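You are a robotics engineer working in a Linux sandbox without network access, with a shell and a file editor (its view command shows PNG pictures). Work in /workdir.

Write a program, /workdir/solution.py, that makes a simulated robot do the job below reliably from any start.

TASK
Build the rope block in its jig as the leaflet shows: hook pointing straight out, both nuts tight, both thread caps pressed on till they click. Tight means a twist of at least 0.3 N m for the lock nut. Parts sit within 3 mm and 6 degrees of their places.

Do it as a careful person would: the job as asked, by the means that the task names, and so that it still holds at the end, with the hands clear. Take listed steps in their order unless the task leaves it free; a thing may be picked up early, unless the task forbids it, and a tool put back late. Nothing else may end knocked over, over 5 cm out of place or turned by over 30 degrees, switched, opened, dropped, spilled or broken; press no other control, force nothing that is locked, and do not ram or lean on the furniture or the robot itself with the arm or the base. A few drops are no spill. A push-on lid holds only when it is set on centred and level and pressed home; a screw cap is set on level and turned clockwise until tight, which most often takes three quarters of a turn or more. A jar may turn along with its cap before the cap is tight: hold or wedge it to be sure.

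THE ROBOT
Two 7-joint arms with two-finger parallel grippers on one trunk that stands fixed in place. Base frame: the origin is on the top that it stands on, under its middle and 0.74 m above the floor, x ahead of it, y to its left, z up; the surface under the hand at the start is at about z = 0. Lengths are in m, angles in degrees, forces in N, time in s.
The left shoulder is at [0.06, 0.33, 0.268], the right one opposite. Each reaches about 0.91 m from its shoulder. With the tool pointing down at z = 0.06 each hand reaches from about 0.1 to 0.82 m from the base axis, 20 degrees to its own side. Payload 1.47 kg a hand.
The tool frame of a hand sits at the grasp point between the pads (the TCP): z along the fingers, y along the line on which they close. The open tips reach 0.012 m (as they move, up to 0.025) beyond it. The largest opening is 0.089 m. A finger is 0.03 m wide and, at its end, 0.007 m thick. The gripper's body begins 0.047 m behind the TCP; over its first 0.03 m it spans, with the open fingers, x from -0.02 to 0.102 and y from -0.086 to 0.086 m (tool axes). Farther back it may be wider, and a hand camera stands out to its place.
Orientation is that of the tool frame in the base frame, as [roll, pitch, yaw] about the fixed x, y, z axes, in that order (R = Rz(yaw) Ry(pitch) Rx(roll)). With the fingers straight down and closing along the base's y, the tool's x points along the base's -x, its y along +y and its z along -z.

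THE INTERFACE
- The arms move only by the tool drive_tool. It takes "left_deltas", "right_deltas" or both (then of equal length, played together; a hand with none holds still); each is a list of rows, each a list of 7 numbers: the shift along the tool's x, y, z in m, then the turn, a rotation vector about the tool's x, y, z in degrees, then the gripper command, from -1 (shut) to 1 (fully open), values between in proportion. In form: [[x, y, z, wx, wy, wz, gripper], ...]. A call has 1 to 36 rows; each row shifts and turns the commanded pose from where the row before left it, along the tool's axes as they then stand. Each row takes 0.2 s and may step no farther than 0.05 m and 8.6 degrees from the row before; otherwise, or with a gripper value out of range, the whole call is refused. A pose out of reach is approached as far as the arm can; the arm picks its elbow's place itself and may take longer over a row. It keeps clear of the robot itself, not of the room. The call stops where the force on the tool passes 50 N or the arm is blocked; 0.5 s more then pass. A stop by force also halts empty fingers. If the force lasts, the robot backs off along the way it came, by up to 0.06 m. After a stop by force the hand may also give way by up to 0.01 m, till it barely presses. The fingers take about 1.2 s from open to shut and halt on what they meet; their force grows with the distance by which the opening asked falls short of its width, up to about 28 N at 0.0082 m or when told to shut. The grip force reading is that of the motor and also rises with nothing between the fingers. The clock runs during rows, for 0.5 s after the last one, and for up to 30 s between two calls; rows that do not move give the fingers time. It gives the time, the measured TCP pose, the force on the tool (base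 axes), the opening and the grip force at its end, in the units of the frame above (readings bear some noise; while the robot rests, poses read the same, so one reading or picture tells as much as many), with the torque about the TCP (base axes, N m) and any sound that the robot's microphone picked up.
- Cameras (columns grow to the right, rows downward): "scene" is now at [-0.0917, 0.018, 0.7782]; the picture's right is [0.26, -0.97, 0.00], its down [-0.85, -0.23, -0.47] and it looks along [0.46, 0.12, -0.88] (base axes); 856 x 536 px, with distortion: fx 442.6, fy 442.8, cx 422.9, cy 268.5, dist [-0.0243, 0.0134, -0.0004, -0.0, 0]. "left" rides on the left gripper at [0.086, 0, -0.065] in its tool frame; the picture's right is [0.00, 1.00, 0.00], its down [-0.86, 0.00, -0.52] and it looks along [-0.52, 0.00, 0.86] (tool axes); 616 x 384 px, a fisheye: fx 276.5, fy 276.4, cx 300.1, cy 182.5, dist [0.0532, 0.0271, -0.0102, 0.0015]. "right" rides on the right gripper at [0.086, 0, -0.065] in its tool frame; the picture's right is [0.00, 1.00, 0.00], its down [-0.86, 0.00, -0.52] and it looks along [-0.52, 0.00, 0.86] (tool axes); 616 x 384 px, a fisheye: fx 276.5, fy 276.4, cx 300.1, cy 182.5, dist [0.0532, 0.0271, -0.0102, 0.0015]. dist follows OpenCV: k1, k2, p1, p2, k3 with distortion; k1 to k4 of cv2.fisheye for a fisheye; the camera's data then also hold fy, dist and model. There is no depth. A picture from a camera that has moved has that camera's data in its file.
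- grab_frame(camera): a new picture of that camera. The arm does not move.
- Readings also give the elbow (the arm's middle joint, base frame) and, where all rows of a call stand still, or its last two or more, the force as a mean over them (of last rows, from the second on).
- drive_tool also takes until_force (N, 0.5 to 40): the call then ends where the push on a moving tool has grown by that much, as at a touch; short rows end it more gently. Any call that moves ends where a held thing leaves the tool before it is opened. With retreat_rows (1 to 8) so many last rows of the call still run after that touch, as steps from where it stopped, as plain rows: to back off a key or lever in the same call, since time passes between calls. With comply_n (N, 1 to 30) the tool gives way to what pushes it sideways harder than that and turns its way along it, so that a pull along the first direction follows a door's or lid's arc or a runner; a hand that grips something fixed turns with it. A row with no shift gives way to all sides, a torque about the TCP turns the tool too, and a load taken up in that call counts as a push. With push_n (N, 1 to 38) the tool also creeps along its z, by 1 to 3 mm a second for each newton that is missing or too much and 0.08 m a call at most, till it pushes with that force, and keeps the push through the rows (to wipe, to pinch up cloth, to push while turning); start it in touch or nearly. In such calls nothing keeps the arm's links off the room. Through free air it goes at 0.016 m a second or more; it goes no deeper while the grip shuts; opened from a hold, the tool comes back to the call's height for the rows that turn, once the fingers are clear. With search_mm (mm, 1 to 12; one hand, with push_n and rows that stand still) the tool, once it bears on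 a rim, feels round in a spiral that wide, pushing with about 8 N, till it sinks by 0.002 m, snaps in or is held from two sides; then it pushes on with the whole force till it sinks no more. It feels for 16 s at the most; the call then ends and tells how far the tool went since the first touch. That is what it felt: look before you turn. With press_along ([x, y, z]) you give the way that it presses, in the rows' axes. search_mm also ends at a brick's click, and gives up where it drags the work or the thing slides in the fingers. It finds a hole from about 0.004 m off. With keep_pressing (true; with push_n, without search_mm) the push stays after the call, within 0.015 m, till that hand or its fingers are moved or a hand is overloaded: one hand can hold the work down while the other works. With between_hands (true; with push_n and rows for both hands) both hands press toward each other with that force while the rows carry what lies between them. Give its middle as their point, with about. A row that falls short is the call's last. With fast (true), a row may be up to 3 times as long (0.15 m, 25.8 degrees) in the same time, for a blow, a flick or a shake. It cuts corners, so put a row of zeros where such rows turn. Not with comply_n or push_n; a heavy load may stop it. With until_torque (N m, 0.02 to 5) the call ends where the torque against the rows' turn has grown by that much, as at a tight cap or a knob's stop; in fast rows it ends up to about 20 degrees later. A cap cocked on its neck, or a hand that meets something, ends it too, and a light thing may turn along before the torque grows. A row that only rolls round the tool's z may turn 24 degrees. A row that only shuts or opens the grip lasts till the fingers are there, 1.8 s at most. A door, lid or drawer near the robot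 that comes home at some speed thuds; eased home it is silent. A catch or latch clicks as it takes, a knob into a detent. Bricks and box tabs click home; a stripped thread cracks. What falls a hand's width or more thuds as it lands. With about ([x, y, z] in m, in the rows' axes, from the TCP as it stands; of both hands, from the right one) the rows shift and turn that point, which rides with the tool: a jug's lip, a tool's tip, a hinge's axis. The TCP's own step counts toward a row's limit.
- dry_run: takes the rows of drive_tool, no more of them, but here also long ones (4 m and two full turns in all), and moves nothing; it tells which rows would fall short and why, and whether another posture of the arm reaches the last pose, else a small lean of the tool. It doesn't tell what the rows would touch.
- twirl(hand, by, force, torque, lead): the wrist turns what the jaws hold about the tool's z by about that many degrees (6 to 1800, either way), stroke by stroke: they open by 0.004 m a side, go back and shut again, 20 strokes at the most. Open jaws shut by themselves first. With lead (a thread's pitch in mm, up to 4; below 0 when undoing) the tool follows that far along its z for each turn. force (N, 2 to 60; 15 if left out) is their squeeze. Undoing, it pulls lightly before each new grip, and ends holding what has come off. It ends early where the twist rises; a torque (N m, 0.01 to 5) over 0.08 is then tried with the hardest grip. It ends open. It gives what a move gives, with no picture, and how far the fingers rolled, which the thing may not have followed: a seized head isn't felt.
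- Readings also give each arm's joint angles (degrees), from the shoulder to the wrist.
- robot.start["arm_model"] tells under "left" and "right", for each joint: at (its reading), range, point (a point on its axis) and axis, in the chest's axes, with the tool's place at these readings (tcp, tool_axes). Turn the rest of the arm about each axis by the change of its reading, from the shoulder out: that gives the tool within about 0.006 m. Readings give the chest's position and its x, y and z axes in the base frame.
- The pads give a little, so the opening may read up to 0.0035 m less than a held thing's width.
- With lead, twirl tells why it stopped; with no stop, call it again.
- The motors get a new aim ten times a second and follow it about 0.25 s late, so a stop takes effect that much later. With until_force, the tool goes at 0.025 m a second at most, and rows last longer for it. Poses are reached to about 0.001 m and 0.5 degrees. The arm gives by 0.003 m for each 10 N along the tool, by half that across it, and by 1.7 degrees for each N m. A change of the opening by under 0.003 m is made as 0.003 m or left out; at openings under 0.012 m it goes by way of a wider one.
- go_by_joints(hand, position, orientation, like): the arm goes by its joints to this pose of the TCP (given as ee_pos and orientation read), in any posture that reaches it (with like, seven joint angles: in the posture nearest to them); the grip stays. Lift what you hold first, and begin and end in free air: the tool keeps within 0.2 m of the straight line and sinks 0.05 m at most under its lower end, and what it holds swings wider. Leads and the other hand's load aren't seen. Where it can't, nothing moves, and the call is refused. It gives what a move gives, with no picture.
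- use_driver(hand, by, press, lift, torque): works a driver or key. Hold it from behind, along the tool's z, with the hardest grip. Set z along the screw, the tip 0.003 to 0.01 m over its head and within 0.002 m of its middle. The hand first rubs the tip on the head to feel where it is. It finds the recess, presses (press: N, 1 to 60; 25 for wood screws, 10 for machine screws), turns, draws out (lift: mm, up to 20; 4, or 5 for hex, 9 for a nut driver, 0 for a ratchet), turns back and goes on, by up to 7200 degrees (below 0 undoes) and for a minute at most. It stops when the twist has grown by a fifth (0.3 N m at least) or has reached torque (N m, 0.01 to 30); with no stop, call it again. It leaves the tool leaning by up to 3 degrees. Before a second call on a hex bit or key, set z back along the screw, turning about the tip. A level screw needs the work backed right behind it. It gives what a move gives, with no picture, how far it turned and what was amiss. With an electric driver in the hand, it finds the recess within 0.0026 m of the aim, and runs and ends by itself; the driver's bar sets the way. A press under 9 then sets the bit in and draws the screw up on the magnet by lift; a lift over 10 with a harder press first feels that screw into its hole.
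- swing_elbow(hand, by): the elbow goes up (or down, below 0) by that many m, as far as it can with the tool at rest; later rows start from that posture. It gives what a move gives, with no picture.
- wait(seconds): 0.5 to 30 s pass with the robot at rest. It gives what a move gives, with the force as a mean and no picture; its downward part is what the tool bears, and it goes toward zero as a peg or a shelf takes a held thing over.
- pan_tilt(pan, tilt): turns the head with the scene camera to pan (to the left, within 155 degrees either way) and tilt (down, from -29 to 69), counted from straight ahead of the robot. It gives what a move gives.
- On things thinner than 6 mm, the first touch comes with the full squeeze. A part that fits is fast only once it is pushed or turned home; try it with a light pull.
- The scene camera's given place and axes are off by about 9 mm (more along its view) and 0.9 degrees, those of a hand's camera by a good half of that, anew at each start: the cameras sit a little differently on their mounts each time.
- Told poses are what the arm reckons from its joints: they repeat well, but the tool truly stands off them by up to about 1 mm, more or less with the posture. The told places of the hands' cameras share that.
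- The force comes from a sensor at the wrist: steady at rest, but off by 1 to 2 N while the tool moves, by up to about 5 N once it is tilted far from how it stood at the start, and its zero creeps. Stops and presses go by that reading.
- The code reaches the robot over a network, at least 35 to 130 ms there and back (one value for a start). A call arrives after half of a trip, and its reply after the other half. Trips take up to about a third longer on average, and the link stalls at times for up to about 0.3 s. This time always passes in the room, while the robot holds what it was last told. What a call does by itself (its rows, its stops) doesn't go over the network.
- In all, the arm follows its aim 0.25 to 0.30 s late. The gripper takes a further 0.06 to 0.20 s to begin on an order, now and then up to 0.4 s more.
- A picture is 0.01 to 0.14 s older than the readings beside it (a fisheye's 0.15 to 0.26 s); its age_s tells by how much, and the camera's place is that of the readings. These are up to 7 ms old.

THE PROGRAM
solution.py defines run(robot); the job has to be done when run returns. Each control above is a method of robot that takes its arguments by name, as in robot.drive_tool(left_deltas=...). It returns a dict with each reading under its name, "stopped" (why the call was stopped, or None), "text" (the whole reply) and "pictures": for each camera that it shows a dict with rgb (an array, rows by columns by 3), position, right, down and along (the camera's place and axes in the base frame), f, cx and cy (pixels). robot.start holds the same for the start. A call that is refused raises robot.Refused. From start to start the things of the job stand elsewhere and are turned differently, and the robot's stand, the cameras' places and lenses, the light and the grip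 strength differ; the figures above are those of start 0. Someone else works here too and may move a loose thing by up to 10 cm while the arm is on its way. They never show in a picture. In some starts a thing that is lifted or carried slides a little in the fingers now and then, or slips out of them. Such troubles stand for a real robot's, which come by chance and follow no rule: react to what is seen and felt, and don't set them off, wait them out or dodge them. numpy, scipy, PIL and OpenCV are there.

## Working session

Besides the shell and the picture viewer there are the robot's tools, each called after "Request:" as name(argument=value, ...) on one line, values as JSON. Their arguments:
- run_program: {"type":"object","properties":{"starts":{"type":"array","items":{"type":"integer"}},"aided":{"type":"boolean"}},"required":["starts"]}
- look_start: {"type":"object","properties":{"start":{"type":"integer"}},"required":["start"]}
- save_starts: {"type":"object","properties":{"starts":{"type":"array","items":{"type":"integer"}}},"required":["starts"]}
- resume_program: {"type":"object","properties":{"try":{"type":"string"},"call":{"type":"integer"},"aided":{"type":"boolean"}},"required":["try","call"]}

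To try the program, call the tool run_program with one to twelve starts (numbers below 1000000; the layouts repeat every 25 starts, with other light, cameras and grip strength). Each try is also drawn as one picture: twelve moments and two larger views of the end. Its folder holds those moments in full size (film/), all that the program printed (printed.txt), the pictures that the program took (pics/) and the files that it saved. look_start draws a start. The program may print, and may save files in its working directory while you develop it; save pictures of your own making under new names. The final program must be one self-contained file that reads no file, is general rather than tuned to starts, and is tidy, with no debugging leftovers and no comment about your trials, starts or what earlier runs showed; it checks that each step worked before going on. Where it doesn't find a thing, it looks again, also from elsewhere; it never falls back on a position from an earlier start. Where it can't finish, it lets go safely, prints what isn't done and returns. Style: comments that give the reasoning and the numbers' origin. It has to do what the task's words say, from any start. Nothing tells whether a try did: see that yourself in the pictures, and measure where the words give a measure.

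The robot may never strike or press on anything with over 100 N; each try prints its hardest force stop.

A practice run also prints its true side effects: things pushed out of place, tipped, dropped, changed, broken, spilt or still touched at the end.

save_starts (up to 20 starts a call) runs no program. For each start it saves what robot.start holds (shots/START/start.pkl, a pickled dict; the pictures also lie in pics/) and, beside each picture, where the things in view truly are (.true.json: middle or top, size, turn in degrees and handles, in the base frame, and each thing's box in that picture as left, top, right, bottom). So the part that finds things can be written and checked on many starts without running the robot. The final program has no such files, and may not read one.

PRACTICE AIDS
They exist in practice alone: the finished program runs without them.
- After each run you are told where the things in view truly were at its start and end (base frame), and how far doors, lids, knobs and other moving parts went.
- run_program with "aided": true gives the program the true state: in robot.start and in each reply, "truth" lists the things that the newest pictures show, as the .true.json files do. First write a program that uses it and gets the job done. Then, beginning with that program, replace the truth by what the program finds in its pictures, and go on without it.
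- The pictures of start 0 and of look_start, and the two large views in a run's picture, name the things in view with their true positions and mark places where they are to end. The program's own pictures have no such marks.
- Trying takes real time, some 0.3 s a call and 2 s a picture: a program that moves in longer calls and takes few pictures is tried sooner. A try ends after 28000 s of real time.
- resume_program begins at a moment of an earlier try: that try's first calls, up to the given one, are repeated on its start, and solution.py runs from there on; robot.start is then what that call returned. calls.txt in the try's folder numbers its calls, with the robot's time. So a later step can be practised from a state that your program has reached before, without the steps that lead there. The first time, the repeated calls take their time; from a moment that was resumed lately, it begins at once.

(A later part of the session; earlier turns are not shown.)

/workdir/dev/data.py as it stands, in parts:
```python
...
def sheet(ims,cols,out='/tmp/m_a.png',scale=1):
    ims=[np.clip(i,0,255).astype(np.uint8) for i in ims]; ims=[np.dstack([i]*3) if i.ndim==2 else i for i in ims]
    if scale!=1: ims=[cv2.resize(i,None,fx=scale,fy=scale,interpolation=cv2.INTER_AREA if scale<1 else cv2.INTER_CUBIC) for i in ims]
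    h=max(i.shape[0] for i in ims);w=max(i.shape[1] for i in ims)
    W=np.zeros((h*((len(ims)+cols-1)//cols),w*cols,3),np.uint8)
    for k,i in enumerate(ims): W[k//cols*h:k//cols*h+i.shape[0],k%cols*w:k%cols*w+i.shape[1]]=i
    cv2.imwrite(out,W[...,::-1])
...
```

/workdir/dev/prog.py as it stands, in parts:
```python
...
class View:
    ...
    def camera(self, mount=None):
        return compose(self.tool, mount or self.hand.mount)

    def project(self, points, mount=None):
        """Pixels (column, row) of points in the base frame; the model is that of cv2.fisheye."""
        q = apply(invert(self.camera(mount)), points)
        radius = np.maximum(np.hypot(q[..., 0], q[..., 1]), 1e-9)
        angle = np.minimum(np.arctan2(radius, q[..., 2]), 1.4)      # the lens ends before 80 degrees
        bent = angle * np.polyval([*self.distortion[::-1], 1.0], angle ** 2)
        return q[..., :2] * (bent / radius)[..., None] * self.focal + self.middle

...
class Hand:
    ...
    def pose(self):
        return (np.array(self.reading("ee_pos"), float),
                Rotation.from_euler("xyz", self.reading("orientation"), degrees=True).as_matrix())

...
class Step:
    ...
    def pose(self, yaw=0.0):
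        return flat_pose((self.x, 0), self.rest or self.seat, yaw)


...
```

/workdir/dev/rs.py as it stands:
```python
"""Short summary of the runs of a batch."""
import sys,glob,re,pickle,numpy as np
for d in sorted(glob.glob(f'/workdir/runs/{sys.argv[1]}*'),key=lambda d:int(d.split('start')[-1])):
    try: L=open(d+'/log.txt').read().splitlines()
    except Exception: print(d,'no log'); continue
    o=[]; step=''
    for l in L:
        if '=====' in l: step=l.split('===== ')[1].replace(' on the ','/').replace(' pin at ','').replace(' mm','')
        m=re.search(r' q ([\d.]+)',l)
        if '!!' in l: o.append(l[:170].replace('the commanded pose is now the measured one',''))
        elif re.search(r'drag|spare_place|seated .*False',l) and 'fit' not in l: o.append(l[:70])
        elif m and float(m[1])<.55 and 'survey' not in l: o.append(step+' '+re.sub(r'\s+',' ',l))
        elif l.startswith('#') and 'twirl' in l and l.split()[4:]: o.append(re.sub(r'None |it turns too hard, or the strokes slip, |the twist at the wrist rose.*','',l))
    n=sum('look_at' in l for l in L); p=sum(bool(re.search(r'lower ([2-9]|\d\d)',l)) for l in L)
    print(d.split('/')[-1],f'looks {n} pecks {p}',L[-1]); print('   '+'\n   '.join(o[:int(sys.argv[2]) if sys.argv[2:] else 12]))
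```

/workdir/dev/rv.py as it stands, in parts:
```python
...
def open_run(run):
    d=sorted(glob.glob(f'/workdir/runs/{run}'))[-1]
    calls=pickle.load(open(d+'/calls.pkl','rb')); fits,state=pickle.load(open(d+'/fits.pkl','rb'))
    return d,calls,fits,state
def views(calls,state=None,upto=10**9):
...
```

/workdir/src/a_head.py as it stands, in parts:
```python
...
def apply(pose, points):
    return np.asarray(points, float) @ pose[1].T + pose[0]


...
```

Request:
run_program(starts=[200,202,203,5,206,207,209,210,213,216,220,221], aided=true)

```text
start 200: the program ran to its end; ended at 1275 s after 540 calls; force stops 0; side effects: none; picture: runs/023_start200/film.png
truly, at the start (base frame, m): rope sheave middle [0.333, 0.475, 0.008], turned 21.0 degrees; rope sheave middle [0.123, 0.129, 0.008], turned 51.0 degrees; rope sheave middle [0.225, 0.297, 0.008], turned -136.0 degrees; divider plate middle [0.2, -0.173, 0.016], turned -90.0 degrees; black spacer middle [0.176, 0.497, 0.008], turned -111.0 degrees; divider plate middle [0.29, -0.173, 0.016], turned -90.0 degrees; black spacer middle [0.367, 0.217, 0.008], turned -12.0 degrees; top cheek plate middle [0.381, -0.174, 0.017], turned -90.0 degrees; brass hook bush middle [0.124, 0.224, 0.008], turned 152.0 degrees; lifting hook middle [0.312, 0.557, 0.008], turned 179.0 degrees; lock nut middle [0.349, -0.063, 0.006], turned 104.0 degrees; thread cap middle [0.405, -0.071, 0.008], turned -166.0 degrees; lock nut middle [0.306, 0.205, 0.006], turned 9.0 degrees; thread cap middle [0.409, 0.084, 0.008], turned 127.0 degrees; pinned cheek plate middle [0.25, 0.104, 0.051], turned -90.0 degrees; block leaflet middle [0.555, 0.21, 0.133], turned -86.0 degrees
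truly, at the end (base frame, m): rope sheave middle [0.251, 0.12, 0.02], turned -121.0 degrees; rope sheave middle [0.251, 0.121, 0.04], turned 31.0 degrees; rope sheave middle [0.251, 0.12, 0.06], turned 145.0 degrees; divider plate middle [0.25, 0.105, 0.05], turned -94.0 degrees; black spacer middle [0.248, 0.075, 0.06], turned 97.0 degrees; divider plate middle [0.25, 0.105, 0.03], turned -93.0 degrees; top cheek plate middle [0.25, 0.105, 0.071], turned -93.0 degrees; lifting hook middle [0.249, 0.042, 0.04], turned -91.0 degrees; lock nut middle [0.251, 0.121, 0.081], turned -177.0 degrees; thread cap middle [0.405, -0.071, 0.008], turned -166.0 degrees; lock nut middle [0.306, 0.205, 0.006], turned 9.0 degrees; thread cap middle [0.409, 0.084, 0.008], turned 127.0 degrees; pinned cheek plate middle [0.25, 0.105, 0.051], turned -93.0 degrees; block leaflet middle [0.555, 0.21, 0.133], turned -86.0 degrees; blue box spanner middle [0.28, -0.3, 0.054], turned 0.0 degrees
[147] sheave on the main pin at 12 mm: the left arm did not arrive: stopped in row 6 (left hand): the held thing left the tool; the commanded pose is now the measured one
[224] brass bush on the hook pin at 32 mm: the right arm cannot get there
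[370] divider plate on the main pin at 48 mm: the right arm did not arrive: stopped in row 6 (right hand): the held thing left the tool; the commanded pose is now the measured one
[540] Stopped: the nut does not get tight. Not done: lock nut on the main pin at 75 mm; lock nut on the hook pin at 75 mm; thread cap on the main pin at 88 mm; thread cap on the hook pin at 88 mm

start 202: the program ran to its end; ended at 343 s after 225 calls; force stops 0; side effects: block sheave1 is still touched; picture: runs/023_start202/film.png
truly, at the start (base frame, m): rope sheave middle [0.643, -0.2, 0.008], turned -50.0 degrees; rope sheave middle [0.828, -0.218, 0.008], turned -59.0 degrees; rope sheave middle [0.833, 0.028, 0.008], turned 112.0 degrees; divider plate middle [0.277, 0.05, 0.016], turned 180.0 degrees; black spacer middle [0.418, -0.129, 0.008], turned 42.0 degrees; divider plate middle [0.277, -0.04, 0.016], turned 180.0 degrees; black spacer middle [0.676, 0.163, 0.008], turned -25.0 degrees; top cheek plate middle [0.272, -0.131, 0.017], turned -178.0 degrees; brass hook bush middle [0.596, -0.095, 0.008], turned -149.0 degrees; lifting hook middle [0.569, 0.171, 0.008], turned 168.0 degrees; lock nut middle [0.755, -0.095, 0.006], turned 175.0 degrees; thread cap middle [0.565, 0.101, 0.008], turned -3.0 degrees; lock nut middle [0.637, -0.104, 0.006], turned -100.0 degrees; thread cap middle [0.346, -0.161, 0.008], turned 168.0 degrees; block leaflet middle [0.469, -0.369, 0.133], turned 178.0 degrees; blue box spanner middle [0.15, -0.03, 0.054], turned -90.0 degrees
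truly, at the end (base frame, m): rope sheave middle [0.571, -0.001, 0.02], turned -76.0 degrees; rope sheave middle [0.828, -0.218, 0.053], turned -59.0 degrees; rope sheave middle [0.833, 0.028, 0.008], turned 112.0 degrees; divider plate middle [0.556, 0.0, 0.03], turned 179.0 degrees; black spacer middle [0.525, 0.0, 0.02], turned 16.0 degrees; divider plate middle [0.277, -0.04, 0.016], turned 180.0 degrees; black spacer middle [0.676, 0.163, 0.008], turned -25.0 degrees; top cheek plate middle [0.272, -0.131, 0.017], turned -178.0 degrees; brass hook bush middle [0.525, 0.001, 0.04], turned -154.0 degrees; lifting hook middle [0.569, 0.171, 0.008], turned 168.0 degrees; lock nut middle [0.755, -0.095, 0.006], turned 175.0 degrees; thread cap middle [0.565, 0.101, 0.008], turned -3.0 degrees; lock nut middle [0.637, -0.104, 0.006], turned -100.0 degrees; thread cap middle [0.346, -0.161, 0.008], turned 168.0 degrees; pinned cheek plate middle [0.555, 0.0, 0.051], turned 178.0 degrees; block leaflet middle [0.469, -0.369, 0.133], turned 178.0 degrees
[225] ^^^^^^^^^^^^^^^^^
  File "/workdir/dev/prog.py", line 1010, in clear
    return all(self.bench.clearance(hand, pose, opening, solids, load, swing) > 0 for pose in poses)
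  File "/workdir/dev/prog.py", line 1010, in <genexpr>
    return all(self.bench.clearance(hand, pose, opening, solids, load, swing) > 0 for pose in poses)
               ~~~~~~~~~~~~~~~~~~~~^^^^^^^^^^^^^^^^^^^^^^^^^^^^^^^^^^^^^^^^^^
  File "/workdir/dev/prog.py", line 920, in clearance
    gap = min(gap, (solid.distance(points[near]) - margins[near]).min())
                   ~~~~~~~~~~~~~~~~~~~~~~~~~~~~~~~~~~~~~~~~~~~~~~~~~~^^
    return umr_minimum(a, axis, None, out, keepdims, initial, where)
ValueError: zero-size array to reduction operation minimum which has no identity

start 203: the program ran to its end; ended at 1516 s after 741 calls; force stops 0; side effects: none; picture: runs/023_start203/film.png
truly, at the start (base frame, m): rope sheave middle [0.193, 0.187, 0.008], turned -73.0 degrees; rope sheave middle [0.342, 0.174, 0.008], turned -49.0 degrees; rope sheave middle [0.276, 0.413, 0.008], turned 90.0 degrees; divider plate middle [0.25, -0.223, 0.016], turned -90.0 degrees; black spacer middle [0.31, 0.289, 0.008], turned 28.0 degrees; divider plate middle [0.34, -0.223, 0.016], turned -90.0 degrees; black spacer middle [0.166, 0.265, 0.008], turned 38.0 degrees; top cheek plate middle [0.43, -0.223, 0.017], turned -90.0 degrees; brass hook bush middle [0.149, 0.414, 0.008], turned 71.0 degrees; lifting hook middle [0.45, 0.333, 0.008], turned -7.0 degrees; lock nut middle [0.447, 0.09, 0.006], turned 1.0 degrees; thread cap middle [0.495, 0.014, 0.008], turned 124.0 degrees; lock nut middle [0.324, -0.101, 0.006], turned 53.0 degrees; thread cap middle [0.391, 0.241, 0.008], turned 93.0 degrees; pinned cheek plate middle [0.3, 0.054, 0.051], turned -90.0 degrees; block leaflet middle [0.654, 0.003, 0.133], turned -95.0 degrees
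truly, at the end (base frame, m): rope sheave middle [0.302, 0.07, 0.06], turned -112.0 degrees; rope sheave middle [0.301, 0.07, 0.02], turned 30.0 degrees; rope sheave middle [0.301, 0.07, 0.04], turned -18.0 degrees; divider plate middle [0.301, 0.055, 0.05], turned -93.0 degrees; black spacer middle [0.299, 0.024, 0.02], turned -51.0 degrees; divider plate middle [0.301, 0.054, 0.03], turned -93.0 degrees; black spacer middle [0.299, 0.024, 0.06], turned -26.0 degrees; top cheek plate middle [0.301, 0.054, 0.071], turned -93.0 degrees; lifting hook middle [0.298, -0.01, 0.04], turned -92.0 degrees; lock nut middle [0.301, 0.07, 0.081], turned -56.0 degrees; thread cap middle [0.299, 0.024, 0.096], turned 90.0 degrees; lock nut middle [0.299, 0.024, 0.08], turned -137.0 degrees; thread cap middle [0.301, 0.07, 0.096], turned 17.0 degrees; pinned cheek plate middle [0.3, 0.054, 0.051], turned -93.0 degrees; blue box spanner middle [0.33, -0.35, 0.054], turned 0.0 degrees; block leaflet middle [0.654, 0.003, 0.133], turned -95.0 degrees
[224] sheave on the main pin at 12 mm: the right arm did not arrive: stopped in row 5 (right hand): the held thing left the tool; the commanded pose is now the measured one
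[441] spacer on the hook pin at 52 mm: the left arm did not arrive: stopped in row 3 (left hand): the held thing left the tool; the commanded pose is now the measured one
[500] sheave on the main pin at 52 mm: the left arm did not arrive: stopped in row 6 (left hand): the held thing left the tool; the commanded pose is now the measured one
[741]            ~~~~~^^^^^^^^^^^^^^^^^^^^^^^^^^^^^^^^^^^^^^^^
  File "/workdir/dev/prog.py", line 1487, in <lambda>
    pose, share = locate(views, masks, lambda eye: pin_edges(eye, *bare), bench.plate, 0.003, range(-4, 5, 2))
                                                   ~~~~~~~~~^^^^^^^^^^^^
  File "/workdir/dev/prog.py", line 490, in pin_edges
    return joined(*edges)
  File "/workdir/dev/prog.py", line 449, in joined
    return np.vstack([edge[0] for edge in edges]), np.vstack([edge[1] for edge in edges])
           ~~~~~~~~~^^^^^^^^^^^^^^^^^^^^^^^^^^^^^
    return _nx.concatenate(arrs, 0, dtype=dtype, casting=casting)
           ~~~~~~~~~~~~~~~^^^^^^^^^^^^^^^^^^^^^^^^^^^^^^^^^^^^^^^
ValueError: need at least one array to concatenate

start 5: the program ran to its end; ended at 692 s after 466 calls; force stops 0; side effects: none; picture: runs/023_start5/film.png
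truly, at the start (base frame, m): rope sheave middle [0.151, 0.175, 0.008], turned -92.0 degrees; rope sheave middle [0.359, 0.033, 0.008], turned -61.0 degrees; rope sheave middle [0.063, 0.218, 0.008], turned -89.0 degrees; divider plate middle [0.2, -0.323, 0.016], turned -90.0 degrees; black spacer middle [0.347, -0.111, 0.008], turned -3.0 degrees; divider plate middle [0.29, -0.323, 0.016], turned -90.0 degrees; black spacer middle [0.144, -0.107, 0.008], turned 49.0 degrees; top cheek plate middle [0.38, -0.323, 0.017], turned -90.0 degrees; brass hook bush middle [0.255, 0.346, 0.008], turned -179.0 degrees; lifting hook middle [0.25, 0.11, 0.008], turned 131.0 degrees; lock nut middle [0.088, -0.117, 0.006], turned -116.0 degrees; thread cap middle [0.353, 0.204, 0.008], turned -174.0 degrees; lock nut middle [0.449, -0.11, 0.006], turned 26.0 degrees; thread cap middle [0.165, -0.25, 0.008], turned 95.0 degrees; blue box spanner middle [0.28, -0.45, 0.054], turned 0.0 degrees; pinned cheek plate middle [0.25, -0.046, 0.051], turned -90.0 degrees
truly, at the end (base frame, m): rope sheave middle [0.249, -0.031, 0.04], turned -122.0 degrees; rope sheave middle [0.249, -0.031, 0.02], turned -104.0 degrees; rope sheave middle [0.063, 0.218, 0.008], turned -89.0 degrees; divider plate middle [0.249, -0.046, 0.05], turned -89.0 degrees; divider plate middle [0.249, -0.047, 0.03], turned -89.0 degrees; black spacer middle [0.25, -0.076, 0.06], turned 69.0 degrees; top cheek plate middle [0.38, -0.323, 0.017], turned -90.0 degrees; brass hook bush middle [0.25, -0.076, 0.04], turned 92.0 degrees; lifting hook middle [0.249, -0.11, 0.04], turned -93.0 degrees; lock nut middle [0.088, -0.117, 0.006], turned -116.0 degrees; thread cap middle [0.353, 0.204, 0.008],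 turned -174.0 degrees; lock nut middle [0.449, -0.11, 0.006], turned 26.0 degrees; thread cap middle [0.165, -0.25, 0.008], turned 95.0 degrees
[446] sheave on the main pin at 52 mm: the right arm cannot get there
[449] sheave on the main pin at 52 mm: the right arm cannot get there
[452] sheave on the main pin at 52 mm: the right arm cannot get there
[455] sheave on the main pin at 52 mm: the right arm cannot get there
[458] sheave on the main pin at 52 mm: the right arm cannot get there
[461] sheave on the main pin at 52 mm: the right arm cannot get there
[464] sheave on the main pin at 52 mm: the right arm cannot get there
[465] Stopped: it found no way there; nothing moved. Not done: sheave on the main pin at 52 mm; top plate on the main pin at 68 mm; lock nut on the main pin at 75 mm; lock nut on the hook pin at 75 mm; thread cap on the main pin at 88 mm; thread cap on the hook pin at 88 mm

start 206: the program ran to its end; ended at 1503 s after 654 calls; force stops 0; side effects: none; picture: runs/023_start206/film.png
truly, at the start (base frame, m): rope sheave middle [0.383, 0.291, 0.008], turned -38.0 degrees; rope sheave middle [0.183, 0.312, 0.008], turned 141.0 degrees; rope sheave middle [0.174, 0.103, 0.008], turned -165.0 degrees; divider plate middle [0.25, -0.223, 0.016], turned -90.0 degrees; black spacer middle [0.375, 0.205, 0.008], turned -58.0 degrees; divider plate middle [0.34, -0.223, 0.016], turned -90.0 degrees; black spacer middle [0.228, 0.037, 0.008], turned -98.0 degrees; top cheek plate middle [0.43, -0.223, 0.017], turned -90.0 degrees; brass hook bush middle [0.535, 0.323, 0.008], turned -35.0 degrees; lifting hook middle [0.29, 0.458, 0.008], turned -17.0 degrees; lock nut middle [0.255, 0.151, 0.006], turned 136.0 degrees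; thread cap middle [0.392, 0.069, 0.008], turned 129.0 degrees; lock nut middle [0.166, -0.017, 0.006], turned 160.0 degrees; thread cap middle [0.448, -0.042, 0.008], turned -142.0 degrees; block leaflet middle [0.632, -0.108, 0.133], turned -100.0 degrees; pinned cheek plate middle [0.3, 0.054, 0.051], turned -90.0 degrees
truly, at the end (base frame, m): rope sheave middle [0.301, 0.07, 0.02], turned -129.0 degrees; rope sheave middle [0.301, 0.07, 0.04], turned 63.0 degrees; rope sheave middle [0.302, 0.07, 0.06], turned 150.0 degrees; divider plate middle [0.301, 0.054, 0.05], turned -93.0 degrees; divider plate middle [0.3, 0.054, 0.03], turned -93.0 degrees; top cheek plate middle [0.301, 0.054, 0.071], turned -93.0 degrees; lifting hook middle [0.298, -0.01, 0.04], turned -93.0 degrees; lock nut middle [0.299, 0.024, 0.08], turned -80.0 degrees; thread cap middle [0.301, 0.07, 0.096], turned 66.0 degrees; lock nut middle [0.301, 0.07, 0.081], turned -177.0 degrees; thread cap middle [0.299, 0.024, 0.096], turned -85.0 degrees; pinned cheek plate middle [0.3, 0.054, 0.051], turned -93.0 degrees; block leaflet middle [0.632, -0.108, 0.133], turned -100.0 degrees; blue box spanner middle [0.33, -0.35, 0.054], turned 0.0 degrees
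[143] sheave on the main pin at 12 mm: the fingers closed to 0 mm on the sheave
[654]            ~~~~~^^^^^^^^^^^^^^^^^^^^^^^^^^^^^^^^^^^^^^^^
  File "/workdir/dev/prog.py", line 1487, in <lambda>
    pose, share = locate(views, masks, lambda eye: pin_edges(eye, *bare), bench.plate, 0.003, range(-4, 5, 2))
                                                   ~~~~~~~~~^^^^^^^^^^^^
  File "/workdir/dev/prog.py", line 490, in pin_edges
    return joined(*edges)
  File "/workdir/dev/prog.py", line 449, in joined
    return np.vstack([edge[0] for edge in edges]), np.vstack([edge[1] for edge in edges])
           ~~~~~~~~~^^^^^^^^^^^^^^^^^^^^^^^^^^^^^
    return _nx.concatenate(arrs, 0, dtype=dtype, casting=casting)
           ~~~~~~~~~~~~~~~^^^^^^^^^^^^^^^^^^^^^^^^^^^^^^^^^^^^^^^
ValueError: need at least one array to concatenate

start 207: the program ran to its end; ended at 1677 s after 647 calls; force stops 0; side effects: none; picture: runs/023_start207/film.png
truly, at the start (base frame, m): rope sheave middle [0.255, 0.288, 0.008], turned -104.0 degrees; rope sheave middle [0.105, 0.16, 0.008], turned -173.0 degrees; rope sheave middle [0.119, -0.017, 0.008], turned -143.0 degrees; divider plate middle [0.2, -0.323, 0.016], turned -90.0 degrees; black spacer middle [0.314, 0.056, 0.008], turned -158.0 degrees; divider plate middle [0.29, -0.323, 0.016], turned -90.0 degrees; black spacer middle [0.274, -0.2, 0.008], turned -79.0 degrees; top cheek plate middle [0.38, -0.323, 0.017], turned -90.0 degrees; brass hook bush middle [0.326, 0.327, 0.008], turned -126.0 degrees; lifting hook middle [0.28, 0.161, 0.008], turned 66.0 degrees; lock nut middle [0.386, -0.114, 0.006], turned -158.0 degrees; thread cap middle [0.331, -0.052, 0.008], turned -175.0 degrees; lock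 nut middle [0.378, 0.032, 0.006], turned -82.0 degrees; thread cap middle [0.367, -0.245, 0.008], turned 117.0 degrees; block leaflet middle [0.553, -0.119, 0.133], turned -90.0 degrees; pinned cheek plate middle [0.25, -0.046, 0.051], turned -90.0 degrees
truly, at the end (base frame, m): rope sheave middle [0.252, -0.029, 0.04], turned 179.0 degrees; rope sheave middle [0.251, -0.03, 0.06], turned 168.0 degrees; rope sheave middle [0.251, -0.03, 0.02], turned -85.0 degrees; divider plate middle [0.25, -0.045, 0.05], turned -93.0 degrees; divider plate middle [0.25, -0.045, 0.03], turned -93.0 degrees; top cheek plate middle [0.251, -0.045, 0.071], turned -93.0 degrees; lifting hook middle [0.247, -0.109, 0.04], turned -95.0 degrees; lock nut middle [0.249, -0.076, 0.08], turned 155.0 degrees; thread cap middle [0.249, -0.076, 0.096], turned -91.0 degrees; lock nut middle [0.251, -0.03, 0.081], turned -117.0 degrees; thread cap middle [0.251, -0.03, 0.096], turned 173.0 degrees; pinned cheek plate middle [0.25, -0.046, 0.051], turned -93.0 degrees; block leaflet middle [0.553, -0.119, 0.133], turned -90.0 degrees; blue box spanner middle [0.28, -0.45, 0.054], turned 0.0 degrees
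[253] hook on the hook pin at 32 mm: the left arm did not arrive: stopped in row 3 (left hand): the held thing left the tool; the commanded pose is now the measured one
[647]            ~~~~~^^^^^^^^^^^^^^^^^^^^^^^^^^^^^^^^^^^^^^^^
  File "/workdir/dev/prog.py", line 1487, in <lambda>
    pose, share = locate(views, masks, lambda eye: pin_edges(eye, *bare), bench.plate, 0.003, range(-4, 5, 2))
                                                   ~~~~~~~~~^^^^^^^^^^^^
  File "/workdir/dev/prog.py", line 490, in pin_edges
    return joined(*edges)
  File "/workdir/dev/prog.py", line 449, in joined
    return np.vstack([edge[0] for edge in edges]), np.vstack([edge[1] for edge in edges])
           ~~~~~~~~~^^^^^^^^^^^^^^^^^^^^^^^^^^^^^
    return _nx.concatenate(arrs, 0, dtype=dtype, casting=casting)
           ~~~~~~~~~~~~~~~^^^^^^^^^^^^^^^^^^^^^^^^^^^^^^^^^^^^^^^
ValueError: need at least one array to concatenate

start 209: the simulator could not run this start; take another

start 210: the program ran to its end; ended at 1151 s after 468 calls; force stops 0; side effects: none; picture: runs/023_start210/film.png
truly, at the start (base frame, m): rope sheave middle [0.095, 0.093, 0.008], turned 107.0 degrees; rope sheave middle [0.195, 0.11, 0.008], turned 1.0 degrees; rope sheave middle [0.267, 0.337, 0.008], turned -81.0 degrees; divider plate middle [0.2, -0.273, 0.016], turned -90.0 degrees; black spacer middle [0.181, 0.34, 0.008], turned 19.0 degrees; divider plate middle [0.29, -0.273, 0.016], turned -90.0 degrees; black spacer middle [0.413, 0.225, 0.008], turned -148.0 degrees; top cheek plate middle [0.38, -0.273, 0.017], turned -90.0 degrees; brass hook bush middle [0.457, 0.033, 0.008], turned -3.0 degrees; lifting hook middle [0.328, 0.198, 0.008], turned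 38.0 degrees; lock nut middle [0.419, -0.037, 0.006], turned -152.0 degrees; thread cap middle [0.479, -0.257, 0.008], turned 46.0 degrees; lock nut middle [0.048, -0.105, 0.006], turned 129.0 degrees; thread cap middle [0.161, 0.023, 0.008], turned 110.0 degrees; block leaflet middle [0.623, -0.012, 0.133], turned -89.0 degrees; pinned cheek plate middle [0.25, 0.004, 0.051], turned -90.0 degrees
truly, at the end (base frame, m): rope sheave middle [0.251, 0.021, 0.04], turned 14.0 degrees; rope sheave middle [0.251, 0.021, 0.02], turned -4.0 degrees; rope sheave middle [0.251, 0.02, 0.06], turned -174.0 degrees; divider plate middle [0.25, 0.005, 0.05], turned -93.0 degrees; black spacer middle [0.248, -0.026, 0.06], turned -71.0 degrees; divider plate middle [0.25, 0.005, 0.03], turned -93.0 degrees; top cheek plate middle [0.25, 0.005, 0.071], turned -93.0 degrees; lifting hook middle [0.248, -0.059, 0.04], turned -92.0 degrees; lock nut middle [0.251, 0.02, 0.081], turned -118.0 degrees; thread cap middle [0.479, -0.257, 0.008], turned 46.0 degrees; lock nut middle [0.048, -0.105, 0.006], turned 129.0 degrees; thread cap middle [0.161, 0.023, 0.008], turned 110.0 degrees; pinned cheek plate middle [0.25, 0.004, 0.051], turned -93.0 degrees; block leaflet middle [0.623, -0.012, 0.133], turned -89.0 degrees; blue box spanner middle [0.28, -0.4, 0.054], turned 0.0 degrees
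[116] spacer on the hook pin at 12 mm: the fingers closed to 0 mm on the spacer
[468] Stopped: the nut does not get tight. Not done: lock nut on the main pin at 75 mm; lock nut on the hook pin at 75 mm; thread cap on the main pin at 88 mm; thread cap on the hook pin at 88 mm

start 213: the program ran to its end; ended at 1124 s after 466 calls; force stops 0; side effects: none; picture: runs/023_start213/film.png
truly, at the start (base frame, m): rope sheave middle [0.272, 0.023, 0.008], turned 41.0 degrees; rope sheave middle [0.503, 0.219, 0.008], turned -86.0 degrees; rope sheave middle [0.371, 0.109, 0.008], turned -42.0 degrees; divider plate middle [0.25, -0.373, 0.016], turned -90.0 degrees; black spacer middle [0.238, 0.336, 0.008], turned -138.0 degrees; divider plate middle [0.331, -0.373, 0.016], turned -92.0 degrees; black spacer middle [0.121, 0.053, 0.008], turned -174.0 degrees; top cheek plate middle [0.43, -0.373, 0.017], turned -90.0 degrees; brass hook bush middle [0.506, 0.005, 0.008], turned 31.0 degrees; lifting hook middle [0.425, -0.008, 0.008], turned -71.0 degrees; lock nut middle [0.268, 0.154, 0.006], turned -178.0 degrees; thread cap middle [0.42, -0.15, 0.008], turned -92.0 degrees; lock nut middle [0.327, 0.191, 0.006], turned -63.0 degrees; thread cap middle [0.38, -0.092, 0.008], turned 25.0 degrees; pinned cheek plate middle [0.3, -0.096, 0.051], turned -90.0 degrees; block leaflet middle [0.655, -0.082, 0.133], turned -87.0 degrees
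truly, at the end (base frame, m): rope sheave middle [0.301, -0.08, 0.02], turned 48.0 degrees; rope sheave middle [0.302, -0.08, 0.04], turned -165.0 degrees; rope sheave middle [0.301, -0.08, 0.06], turned -105.0 degrees; divider plate middle [0.3, -0.095, 0.05], turned -93.0 degrees; black spacer middle [0.299, -0.126, 0.06], turned 123.0 degrees; divider plate middle [0.3, -0.095, 0.03], turned -93.0 degrees; top cheek plate middle [0.3, -0.095, 0.071], turned -93.0 degrees; lifting hook middle [0.299, -0.159, 0.04], turned -92.0 degrees; lock nut middle [0.268, 0.154, 0.006], turned -178.0 degrees; thread cap middle [0.42, -0.15, 0.008], turned -92.0 degrees; lock nut middle [0.301, -0.08, 0.081], turned -117.0 degrees; thread cap middle [0.38, -0.092, 0.008], turned 25.0 degrees; pinned cheek plate middle [0.3, -0.095, 0.051], turned -93.0 degrees; blue box spanner middle [0.33, -0.5, 0.054], turned 0.0 degrees; block leaflet middle [0.655, -0.082, 0.133], turned -87.0 degrees
[145] sheave on the main pin at 12 mm: the left arm did not arrive: stopped in row 6 (left hand): the held thing left the tool; the commanded pose is now the measured one
[466] Stopped: the nut does not get tight. Not done: lock nut on the main pin at 75 mm; lock nut on the hook pin at 75 mm; thread cap on the main pin at 88 mm; thread cap on the hook pin at 88 mm

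start 216: the program ran to its end; ended at 639 s after 398 calls; force stops 0; side effects: none; picture: runs/023_start216/film.png
truly, at the start (base frame, m): rope sheave middle [0.497, -0.116, 0.008], turned -147.0 degrees; rope sheave middle [0.237, 0.1, 0.008], turned 128.0 degrees; rope sheave middle [0.156, -0.257, 0.008], turned -130.0 degrees; divider plate middle [0.725, -0.061, 0.016], turned 1.0 degrees; black spacer middle [0.467, -0.185, 0.008], turned -95.0 degrees; divider plate middle [0.725, 0.047, 0.016], turned -2.0 degrees; black spacer middle [0.316, 0.067, 0.008], turned -63.0 degrees; top cheek plate middle [0.725, 0.128, 0.017], turned -3.0 degrees; brass hook bush middle [0.305, -0.139, 0.008], turned 87.0 degrees; lifting hook middle [0.065, 0.115, 0.008], turned 136.0 degrees; lock nut middle [0.393, 0.136, 0.006], turned 91.0 degrees; thread cap middle [0.258, -0.027, 0.008], turned 75.0 degrees; lock nut middle [0.161, 0.253, 0.006], turned -150.0 degrees; thread cap middle [0.62, 0.025, 0.008], turned 176.0 degrees; block leaflet middle [0.508, 0.336, 0.133], turned -4.0 degrees; pinned cheek plate middle [0.446, 0.0, 0.051], turned 0.0 degrees
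truly, at the end (base frame, m): rope sheave middle [0.43, 0.0, 0.02], turned -178.0 degrees; rope sheave middle [0.431, 0.0, 0.04], turned 53.0 degrees; rope sheave middle [0.156, -0.257, 0.008], turned -130.0 degrees; divider plate middle [0.446, 0.0, 0.03], turned -1.0 degrees; black spacer middle [0.476, 0.0, 0.02], turned -116.0 degrees; divider plate middle [0.725, 0.047, 0.016], turned -2.0 degrees; black spacer middle [0.316, 0.067, 0.008], turned -63.0 degrees; top cheek plate middle [0.725, 0.128, 0.017], turned -3.0 degrees; brass hook bush middle [0.476, 0.0, 0.04], turned 33.0 degrees; lifting hook middle [0.063, 0.115, 0.008], turned 135.0 degrees; lock nut middle [0.393, 0.136, 0.006], turned 91.0 degrees; thread cap middle [0.258, -0.027, 0.008], turned 75.0 degrees; lock nut middle [0.161, 0.253, 0.006], turned -150.0 degrees; thread cap middle [0.62, 0.025, 0.008], turned 176.0 degrees; block leaflet middle [0.508, 0.336, 0.133], turned -4.0 degrees; pinned cheek plate middle [0.446, 0.0, 0.051], turned 0.0 degrees
[332] hook on the hook pin at 32 mm: the right arm cannot get there
[345] hook on the hook pin at 32 mm: the fingers met something beside the hook
[353] hook on the hook pin at 32 mm: the fingers met something beside the hook
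[361] hook on the hook pin at 32 mm: the fingers met something beside the hook
[369] hook on the hook pin at 32 mm: the fingers met something beside the hook
[381] hook on the hook pin at 32 mm: the fingers met something beside the hook
[389] hook on the hook pin at 32 mm: the fingers met something beside the hook
[397] hook on the hook pin at 32 mm: the fingers met something beside the hook
[398] Stopped: it failed eight times. Not done: hook on the hook pin at 32 mm; divider plate on the main pin at 48 mm; spacer on the hook pin at 52 mm; sheave on the main pin at 52 mm; top plate on the main pin at 68 mm; lock nut on the main pin at 75 mm; lock nut on the hook pin at 75 mm; thread cap on the main pin at 88 mm; thread cap on the hook pin at 88 mm

start 220: the simulator could not run this start; take another

start 221: the program ran to its end; ended at 555 s after 358 calls; force stops 0; side effects: none; picture: runs/023_start221/film.png
truly, at the start (base frame, m): rope sheave middle [0.149, 0.05, 0.008], turned 51.0 degrees; rope sheave middle [0.43, -0.026, 0.008], turned 63.0 degrees; rope sheave middle [0.107, 0.193, 0.008], turned 143.0 degrees; divider plate middle [0.25, -0.323, 0.016], turned -90.0 degrees; black spacer middle [0.319, 0.419, 0.008], turned -10.0 degrees; divider plate middle [0.34, -0.323, 0.016], turned -90.0 degrees; black spacer middle [0.26, 0.278, 0.008], turned 2.0 degrees; top cheek plate middle [0.43, -0.323, 0.017], turned -90.0 degrees; brass hook bush middle [0.168, -0.051, 0.008], turned -139.0 degrees; lifting hook middle [0.326, 0.087, 0.008], turned -159.0 degrees; lock nut middle [0.483, -0.171, 0.006], turned 32.0 degrees; thread cap middle [0.41, 0.058, 0.008], turned -50.0 degrees; lock nut middle [0.356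, -0.399, 0.006], turned -57.0 degrees; thread cap middle [0.267, -0.218, 0.008], turned -56.0 degrees; blue box spanner middle [0.33, -0.45, 0.054], turned 0.0 degrees; pinned cheek plate middle [0.3, -0.046, 0.051], turned -90.0 degrees
truly, at the end (base frame, m): rope sheave middle [0.3, -0.03, 0.02], turned 35.0 degrees; rope sheave middle [0.301, -0.031, 0.04], turned 108.0 degrees; rope sheave middle [0.107, 0.193, 0.008], turned 143.0 degrees; divider plate middle [0.3, -0.046, 0.05], turned -90.0 degrees; divider plate middle [0.301, -0.046, 0.03], turned -90.0 degrees; black spacer middle [0.3, -0.077, 0.06], turned -67.0 degrees; top cheek plate middle [0.43, -0.323, 0.017], turned -90.0 degrees; lifting hook middle [0.299, -0.11, 0.04], turned -93.0 degrees; lock nut middle [0.483, -0.171, 0.006], turned 32.0 degrees; thread cap middle [0.41, 0.058, 0.008], turned -50.0 degrees; lock nut middle [0.356, -0.399, 0.006], turned -57.0 degrees; thread cap middle [0.267, -0.218, 0.008], turned -56.0 degrees
[329] sheave on the main pin at 52 mm: the right arm cannot get there
[332] sheave on the main pin at 52 mm: the right arm cannot get there
[335] sheave on the main pin at 52 mm: the right arm cannot get there
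[338] sheave on the main pin at 52 mm: the right arm cannot get there
[341] sheave on the main pin at 52 mm: the right arm cannot get there
[344] sheave on the main pin at 52 mm: the right arm cannot get there
[352] sheave on the main pin at 52 mm: the left arm cannot reach down there
[357] sheave on the main pin at 52 mm: the right arm cannot get there
[358] Stopped: it failed eight times. Not done: sheave on the main pin at 52 mm; top plate on the main pin at 68 mm; lock nut on the main pin at 75 mm; lock nut on the hook pin at 75 mm; thread cap on the main pin at 88 mm; thread cap on the hook pin at 88 mm
```

```bash
cd /workdir/dev; python3 rs.py 023 10
```

```text
023_start5 looks 0 pecks 29 cpu 74
   [269 401s] spare_place [0.38 0.06 0.  ]
   hook/hook32 [331 481s] fit measure_held [0.37 4.7 ] -4.1 q 0.54
   [331 481s] spare_place [0.38 0.06 0.  ]
   [373 546s] drag divider plate [ 0.07 -0.    0.  ] True
   [443 645s] seated spacer on the hook pin at 52 mm False
   [446 653s] !! sheave on the main pin at 52 mm: the right arm cannot get there
   [449 662s] !! sheave on the main pin at 52 mm: the right arm cannot get there
   [452 670s] !! sheave on the main pin at 52 mm: the right arm cannot get there
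   [455 677s] !! sheave on the main pin at 52 mm: the right arm cannot get there
   [458 681s] !! sheave on the main pin at 52 mm: the right arm cannot get there
023_start200 looks 2 pecks 24 cpu 71
   [147 220s] !! sheave on the main pin at 12 mm: the left arm did not arrive: stopped in row 6 (left hand): the held thing left the tool; the commanded pose is now the meas
   [224 348s] !! brass bush on the hook pin at 32 mm: the right arm cannot get there
   [236 371s] spare_place [ 0.14 -0.06  0.  ]
   [324 517s] spare_place [0.38 0.45 0.  ]
   [370 592s] !! divider plate on the main pin at 48 mm: the right arm did not arrive: stopped in row 6 (right hand): the held thing left the tool; the commanded pose is now
   [540 1275s] !! Stopped: the nut does not get tight. Not done: lock nut on the main pin at 75 mm; lock nut on the hook pin at 75 mm; thread cap on the main pin at 88 mm; t
023_start202 looks 0 pecks 0 cpu 57
   [225 343s] spare_place [ 0.47 -0.24  0.  ]
   [225 343s] !! ^^^^^^^^^^^^^^^^^
023_start203 looks 12 pecks 13 cpu 85
   sheave/main12 [205 309s] fit measure_held [ 1.89 -5.05] -0.0 q 0.46
   [205 309s] spare_place [ 0.17 -0.06  0.  ]
   [224 346s] !! sheave on the main pin at 12 mm: the right arm did not arrive: stopped in row 5 (right hand): the held thing left the tool; the commanded pose is now the me
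   [299 470s] spare_place [0.44 0.45 0.  ]
   [427 672s] spare_place [0.47 0.24 0.  ]
   [441 697s] !! spacer on the hook pin at 52 mm: the left arm did not arrive: stopped in row 3 (left hand): the held thing left the tool; the commanded pose is now the meas
   [500 781s] !! sheave on the main pin at 52 mm: the left arm did not arrive: stopped in row 6 (left hand): the held thing left the tool; the commanded pose is now the meas
   [552 853s] spare_place [0.17 0.06 0.  ]
   [741 1516s] !!            ~~~~~^^^^^^^^^^^^^^^^^^^^^^^^^^^^^^^^^^^^^^^^
   #634 twirl 314.0 
023_start206 looks 2 pecks 28 cpu 81
   [143 211s] !! sheave on the main pin at 12 mm: the fingers closed to 0 mm on the sheave
   [242 373s] spare_place [0.47 0.24 0.  ]
   [331 501s] spare_place [0.44 0.15 0.  ]
   [654 1503s] !!            ~~~~~^^^^^^^^^^^^^^^^^^^^^^^^^^^^^^^^^^^^^^^^
   #541 twirl 509.0 at about 0.44 N m
   #580 twirl 251.0 
023_start207 looks 1 pecks 29 cpu 80
   [253 386s] !! hook on the hook pin at 32 mm: the left arm did not arrive: stopped in row 3 (left hand): the held thing left the tool; the commanded pose is now the measur
   [315 477s] spare_place [ 0.14 -0.09  0.  ]
   [367 563s] drag divider plate [ 0.07 -0.    0.  ] True
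   spacer/hook52 [423 648s] fit seated [-2.91 -0.33] 0.0 q 0.52
   [647 1676s] !!            ~~~~~^^^^^^^^^^^^^^^^^^^^^^^^^^^^^^^^^^^^^^^^
   #519 twirl 630.0 at about 0.35 N m
   #523 twirl 169.0 at about 0.43 N m
   #574 twirl 626.0 
/workdir/runs/023_start209 no log
023_start210 looks 0 pecks 6 cpu 75
   [116 163s] !! spacer on the hook pin at 12 mm: the fingers closed to 0 mm on the spacer
   [293 456s] drag divider plate [ 0.07 -0.    0.  ] True
   [334 519s] spare_place [0.47 0.42 0.  ]
   [468 1151s] !! Stopped: the nut does not get tight. Not done: lock nut on the main pin at 75 mm; lock nut on the hook pin at 75 mm; thread cap on the main pin at 88 mm; t
023_start213 looks 1 pecks 2 cpu 73
   [145 219s] !! sheave on the main pin at 12 mm: the left arm did not arrive: stopped in row 6 (left hand): the held thing left the tool; the commanded pose is now the meas
   sheave/main12 [172 260s] fit measure_held [ 2.06 -2.57] -0.0 q 0.46
   [172 260s] spare_place [ 0.47 -0.21  0.  ]
   spacer/hook52 [371 576s] fit seated [ 2.35 -0.02] 0.0 q 0.53
   [466 1124s] !! Stopped: the nut does not get tight. Not done: lock nut on the main pin at 75 mm; lock nut on the hook pin at 75 mm; thread cap on the main pin at 88 mm; t
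023_start216 looks 20 pecks 7 cpu 83
   [332 560s] !! hook on the hook pin at 32 mm: the right arm cannot get there
   [345 577s] !! hook on the hook pin at 32 mm: the fingers met something beside the hook
   [353 586s] !! hook on the hook pin at 32 mm: the fingers met something beside the hook
   [361 596s] !! hook on the hook pin at 32 mm: the fingers met something beside the hook
   [369 605s] !! hook on the hook pin at 32 mm: the fingers met something beside the hook
   [381 619s] !! hook on the hook pin at 32 mm: the fingers met something beside the hook
   [389 628s] !! hook on the hook pin at 32 mm: the fingers met something beside the hook
   [397 638s] !! hook on the hook pin at 32 mm: the fingers met something beside the hook
   [398 639s] !! Stopped: it failed eight times. Not done: hook on the hook pin at 32 mm; divider plate on the main pin at 48 mm; spacer on the hook pin at 52 mm; sheave on 
/workdir/runs/023_start220 no log
023_start221 looks 0 pecks 1 cpu 72
   [329 500s] !! sheave on the main pin at 52 mm: the right arm cannot get there
   [332 503s] !! sheave on the main pin at 52 mm: the right arm cannot get there
   [335 508s] !! sheave on the main pin at 52 mm: the right arm cannot get there
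   [338 512s] !! sheave on the main pin at 52 mm: the right arm cannot get there
   [341 522s] !! sheave on the main pin at 52 mm: the right arm cannot get there
   [344 525s] !! sheave on the main pin at 52 mm: the right arm cannot get there
   [352 541s] !! sheave on the main pin at 52 mm: the left arm cannot reach down there
   [357 553s] !! sheave on the main pin at 52 mm: the right arm cannot get there
   [358 555s] !! Stopped: it failed eight times. Not done: sheave on the main pin at 52 mm; top plate on the main pin at 68 mm; lock nut on the main pin at 75 mm; lock nut o
```

```bash
cd /workdir/dev; cat > t16.py <<'E'
from rv import *
for s in sys.argv[1:]:
  d,calls,fits,state=open_run(s); print(s,'grip',[r[h+'_gripper_force'] for n,k,r in calls for h in('left','right') if r.get(h+'_gripper_force',0)>12][::25])
  for i,(n,k,r) in enumerate(calls):
    if n=='twirl':
        h=k['hand']; t=min([t for t in r['truth'] if 'nut' in t['name']],key=lambda t:math.dist(t['centre'],r[h+'_ee_pos']))
        print(' ',i,h[0],round(r['time']),r[h+'_ee_pos'][2],r[h+'_orientation'][2],r[h+'_grip_width'],r.get('fingers rolled'),r.get('strokes'),(r['stopped'] or '')[-22:],t['centre'][2],t['yaw'])
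E
python3 t16.py 023_start200 023_start210 023_start207 023_start203
```

```text
023_start200 grip [28.3, 27.5, 27.7, 27.6, 26.9, 28.1, 27.1]
  526 r 868 0.1082 -89.0 0.0264 720.0 5  0.087 -179.0
  528 r 920 0.1058 -89.2 0.0264 720.0 5  0.084 -178.0
  530 r 971 0.1034 -88.9 0.0267 720.0 5  0.081 -175.0
  532 r 1028 0.1024 -86.3 0.0273 720.0 5  0.081 -176.0
  534 r 1087 0.101 -85.9 0.0264 720.0 5  0.081 -177.0
  536 r 1154 0.1011 -26.2 0.0264 720.0 6  0.081 -177.0
  538 r 1216 0.1025 -27.4 0.0264 543.0 6  0.081 -177.0
  540 r 1275 0.1016 -26.6 0.0264 720.0 5  0.081 -177.0
023_start210 grip [21.8, 27.1, 28.1, 27.8, 27.1]
  454 r 738 0.1091 -89.2 0.0265 720.0 5  0.087 -119.0
  456 r 790 0.106 -89.5 0.0265 720.0 5  0.084 -119.0
  458 r 840 0.1024 -89.3 0.0267 720.0 5  0.081 -114.0
  460 r 897 0.1023 -86.8 0.0272 720.0 5  0.081 -117.0
  462 r 954 0.1012 -84.9 0.0265 720.0 5  0.081 -117.0
  464 r 1019 0.1025 -82.1 0.0267 720.0 6  0.081 -117.0
  466 r 1083 0.1017 -78.9 0.0272 720.0 6  0.081 -117.0
  468 r 1151 0.101 -76.9 0.0276 720.0 7  0.081 -118.0
023_start207 grip [27.8, 26.5, 28.1, 28.0, 27.5, 28.3, 27.3, 27.7, 27.5]
  511 l 830 0.1074 -90.9 0.0265 720.0 6  0.087 -121.0
  513 l 882 0.1048 -90.7 0.0265 720.0 6  0.084 -120.0
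  515 l 934 0.1008 -90.9 0.0267 720.0 6  0.081 -115.0
  517 l 990 0.1022 -87.5 0.0272 720.0 6  0.081 -116.0
  519 l 1046 0.1009 171.6 0.0267 630.0 6 lip, at about 0.35 N m 0.081 -113.0
  521 l 1104 0.1024 172.9 0.0293 720.0 5  0.081 -117.0
  523 l 1132 0.1035 143.6 0.0293 169.0 3 lip, at about 0.43 N m 0.081 -117.0
  562 r 1229 0.1084 -93.5 0.0265 720.0 5  0.086 177.0
  564 r 1280 0.1046 -93.6 0.0265 720.0 5  0.083 177.0
  566 r 1330 0.1016 -93.9 0.0265 720.0 5  0.08 177.0
  568 r 1387 0.0993 -93.3 0.0267 720.0 5  0.08 161.0
  570 r 1442 0.1002 -92.2 0.0293 720.0 5  0.08 159.0
  572 r 1507 0.1008 -31.3 0.0295 720.0 6  0.08 156.0
  574 r 1562 0.1014 -117.3 0.0293 626.0 6 o the torque asked for 0.08 155.0
023_start203 grip [28.2, 21.8, 27.6, 27.9, 28.2, 27.4, 27.2, 27.8]
  628 l 1013 0.1084 -89.0 0.0264 720.0 6  0.087 -59.0
  630 l 1064 0.1048 -89.0 0.0264 720.0 6  0.084 -59.0
  632 l 1114 0.1011 -88.9 0.0264 720.0 6  0.081 -56.0
  634 l 1161 0.103 -62.9 0.0273 314.0 6 o the torque asked for 0.081 -55.0
  665 r 1250 0.1087 -93.1 0.0264 720.0 5  0.086 -123.0
  667 r 1302 0.106 -93.0 0.0264 720.0 5  0.083 -123.0
  669 r 1352 0.1026 -93.1 0.0264 720.0 5  0.08 -122.0
  671 r 1407 0.1017 50.8 0.0264 206.0 7 o the torque asked for 0.08 -137.0
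```

```bash
cd /workdir/dev; ls /workdir/pics /workdir/runs/00[1-4]*/ | head -40; python3 - <<'E'
import cv2,glob
im=cv2.imread('/workdir/runs/022_start1/film/00_0s.png'); print(im.shape)
E
ls /tmp/*.png
```

```text
/workdir/pics:

/workdir/runs/003_start2/:
pics

/workdir/runs/004_start1/:
calls.txt
film
film.png
pics
printed.txt
solution.py
(400, 640, 3)
/tmp/m_a.png
/tmp/m_b.png
/tmp/m_c.png
/tmp/s2.png
```

```bash
cd /workdir/dev; cat > t17.py <<'E'
from rv import *
best=[]
for run in ('022_start1','023_start203','023_start206','023_start207'):
    d,calls,fits,state=open_run(run); H,V=views(calls,state,upto=110)
    lf=state[0]['bench']['leaflet'][0]
    for v in V.values():
        c=apply(lf.pose,(-.15,-.09,0)); e=v.camera()[0]; px=v.project(c[None])[0]
        if 60<px[0]<550 and 30<px[1]<300:
            u=(e-c)/np.linalg.norm(e-c); best.append(((u@lf.pose[1][:,2])/np.linalg.norm(e-c),v,lf))
best.sort(key=lambda b:-b[0]); ims=[]
for s,v,lf in best[:2]:
    g=np.mgrid[-.02:-.16:-.0004,-.22:.22:.0004]; uv=v.project(apply(lf.pose,np.dstack([g[1],g[0],0*g[0]+.003]))).astype(np.float32)
    ims.append(cv2.remap(v.pic['rgb'],uv[...,0],uv[...,1],cv2.INTER_CUBIC))
sheet(ims,1)
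E
python3 t17.py
```

```text
(no output)
```

View /tmp/m_a.png

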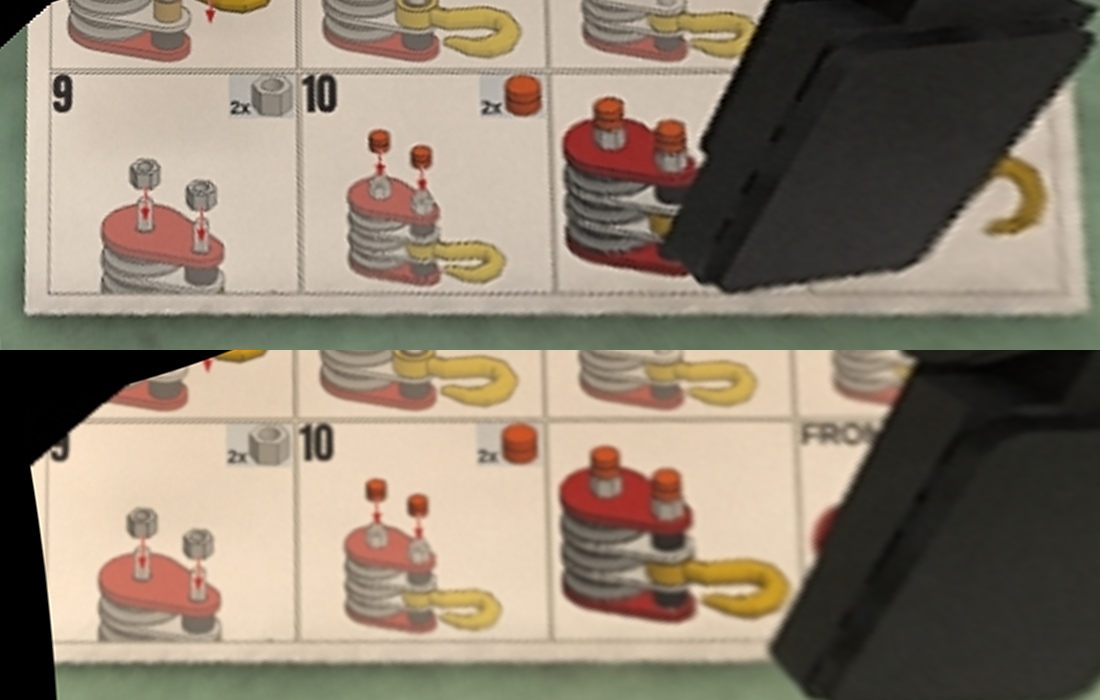

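```bash
cd /workdir && cat > solution.py <<'E'
import numpy as np
def run(robot):
    f=open('log.txt','w')
    def show(tag,r):
        t=[t for t in r.get('truth',[]) if 'nut' in t['name'] and t['centre'][2]>.05]
        print(tag,r['right_orientation'][2],r['right_ee_pos'],'w',r['right_grip_width'],'gf',r['right_gripper_force'],'Mz',r['right_moment'][2],'F',r['right_ft_force'],[x['yaw'] for x in t],r['stopped'] or '',file=f)
    def d(rows,**k): return robot.drive_tool(right_deltas=rows,**k)
    show('start',robot.start)
    op=2*.028/.089-1
    for rep in range(2):
        show('shut',d([[0,0,0,0,0,0,-1]]*2))
        for i in range(22): show(i,d([[0,0,0,0,0,3,-1]]))
        show('open',d([[0,0,0,0,0,0,op]]*2))
        show('back',d([[0,0,0,0,0,-6,op]]*11))
    show('shut',d([[0,0,0,0,0,0,-1]]*2))
    show('ut',d([[0,0,0,0,0,2,-1]]*30,until_torque=.35))
    show('wait',robot.wait(seconds=.5))
    f.close()
E
```

```text
(no output)
```

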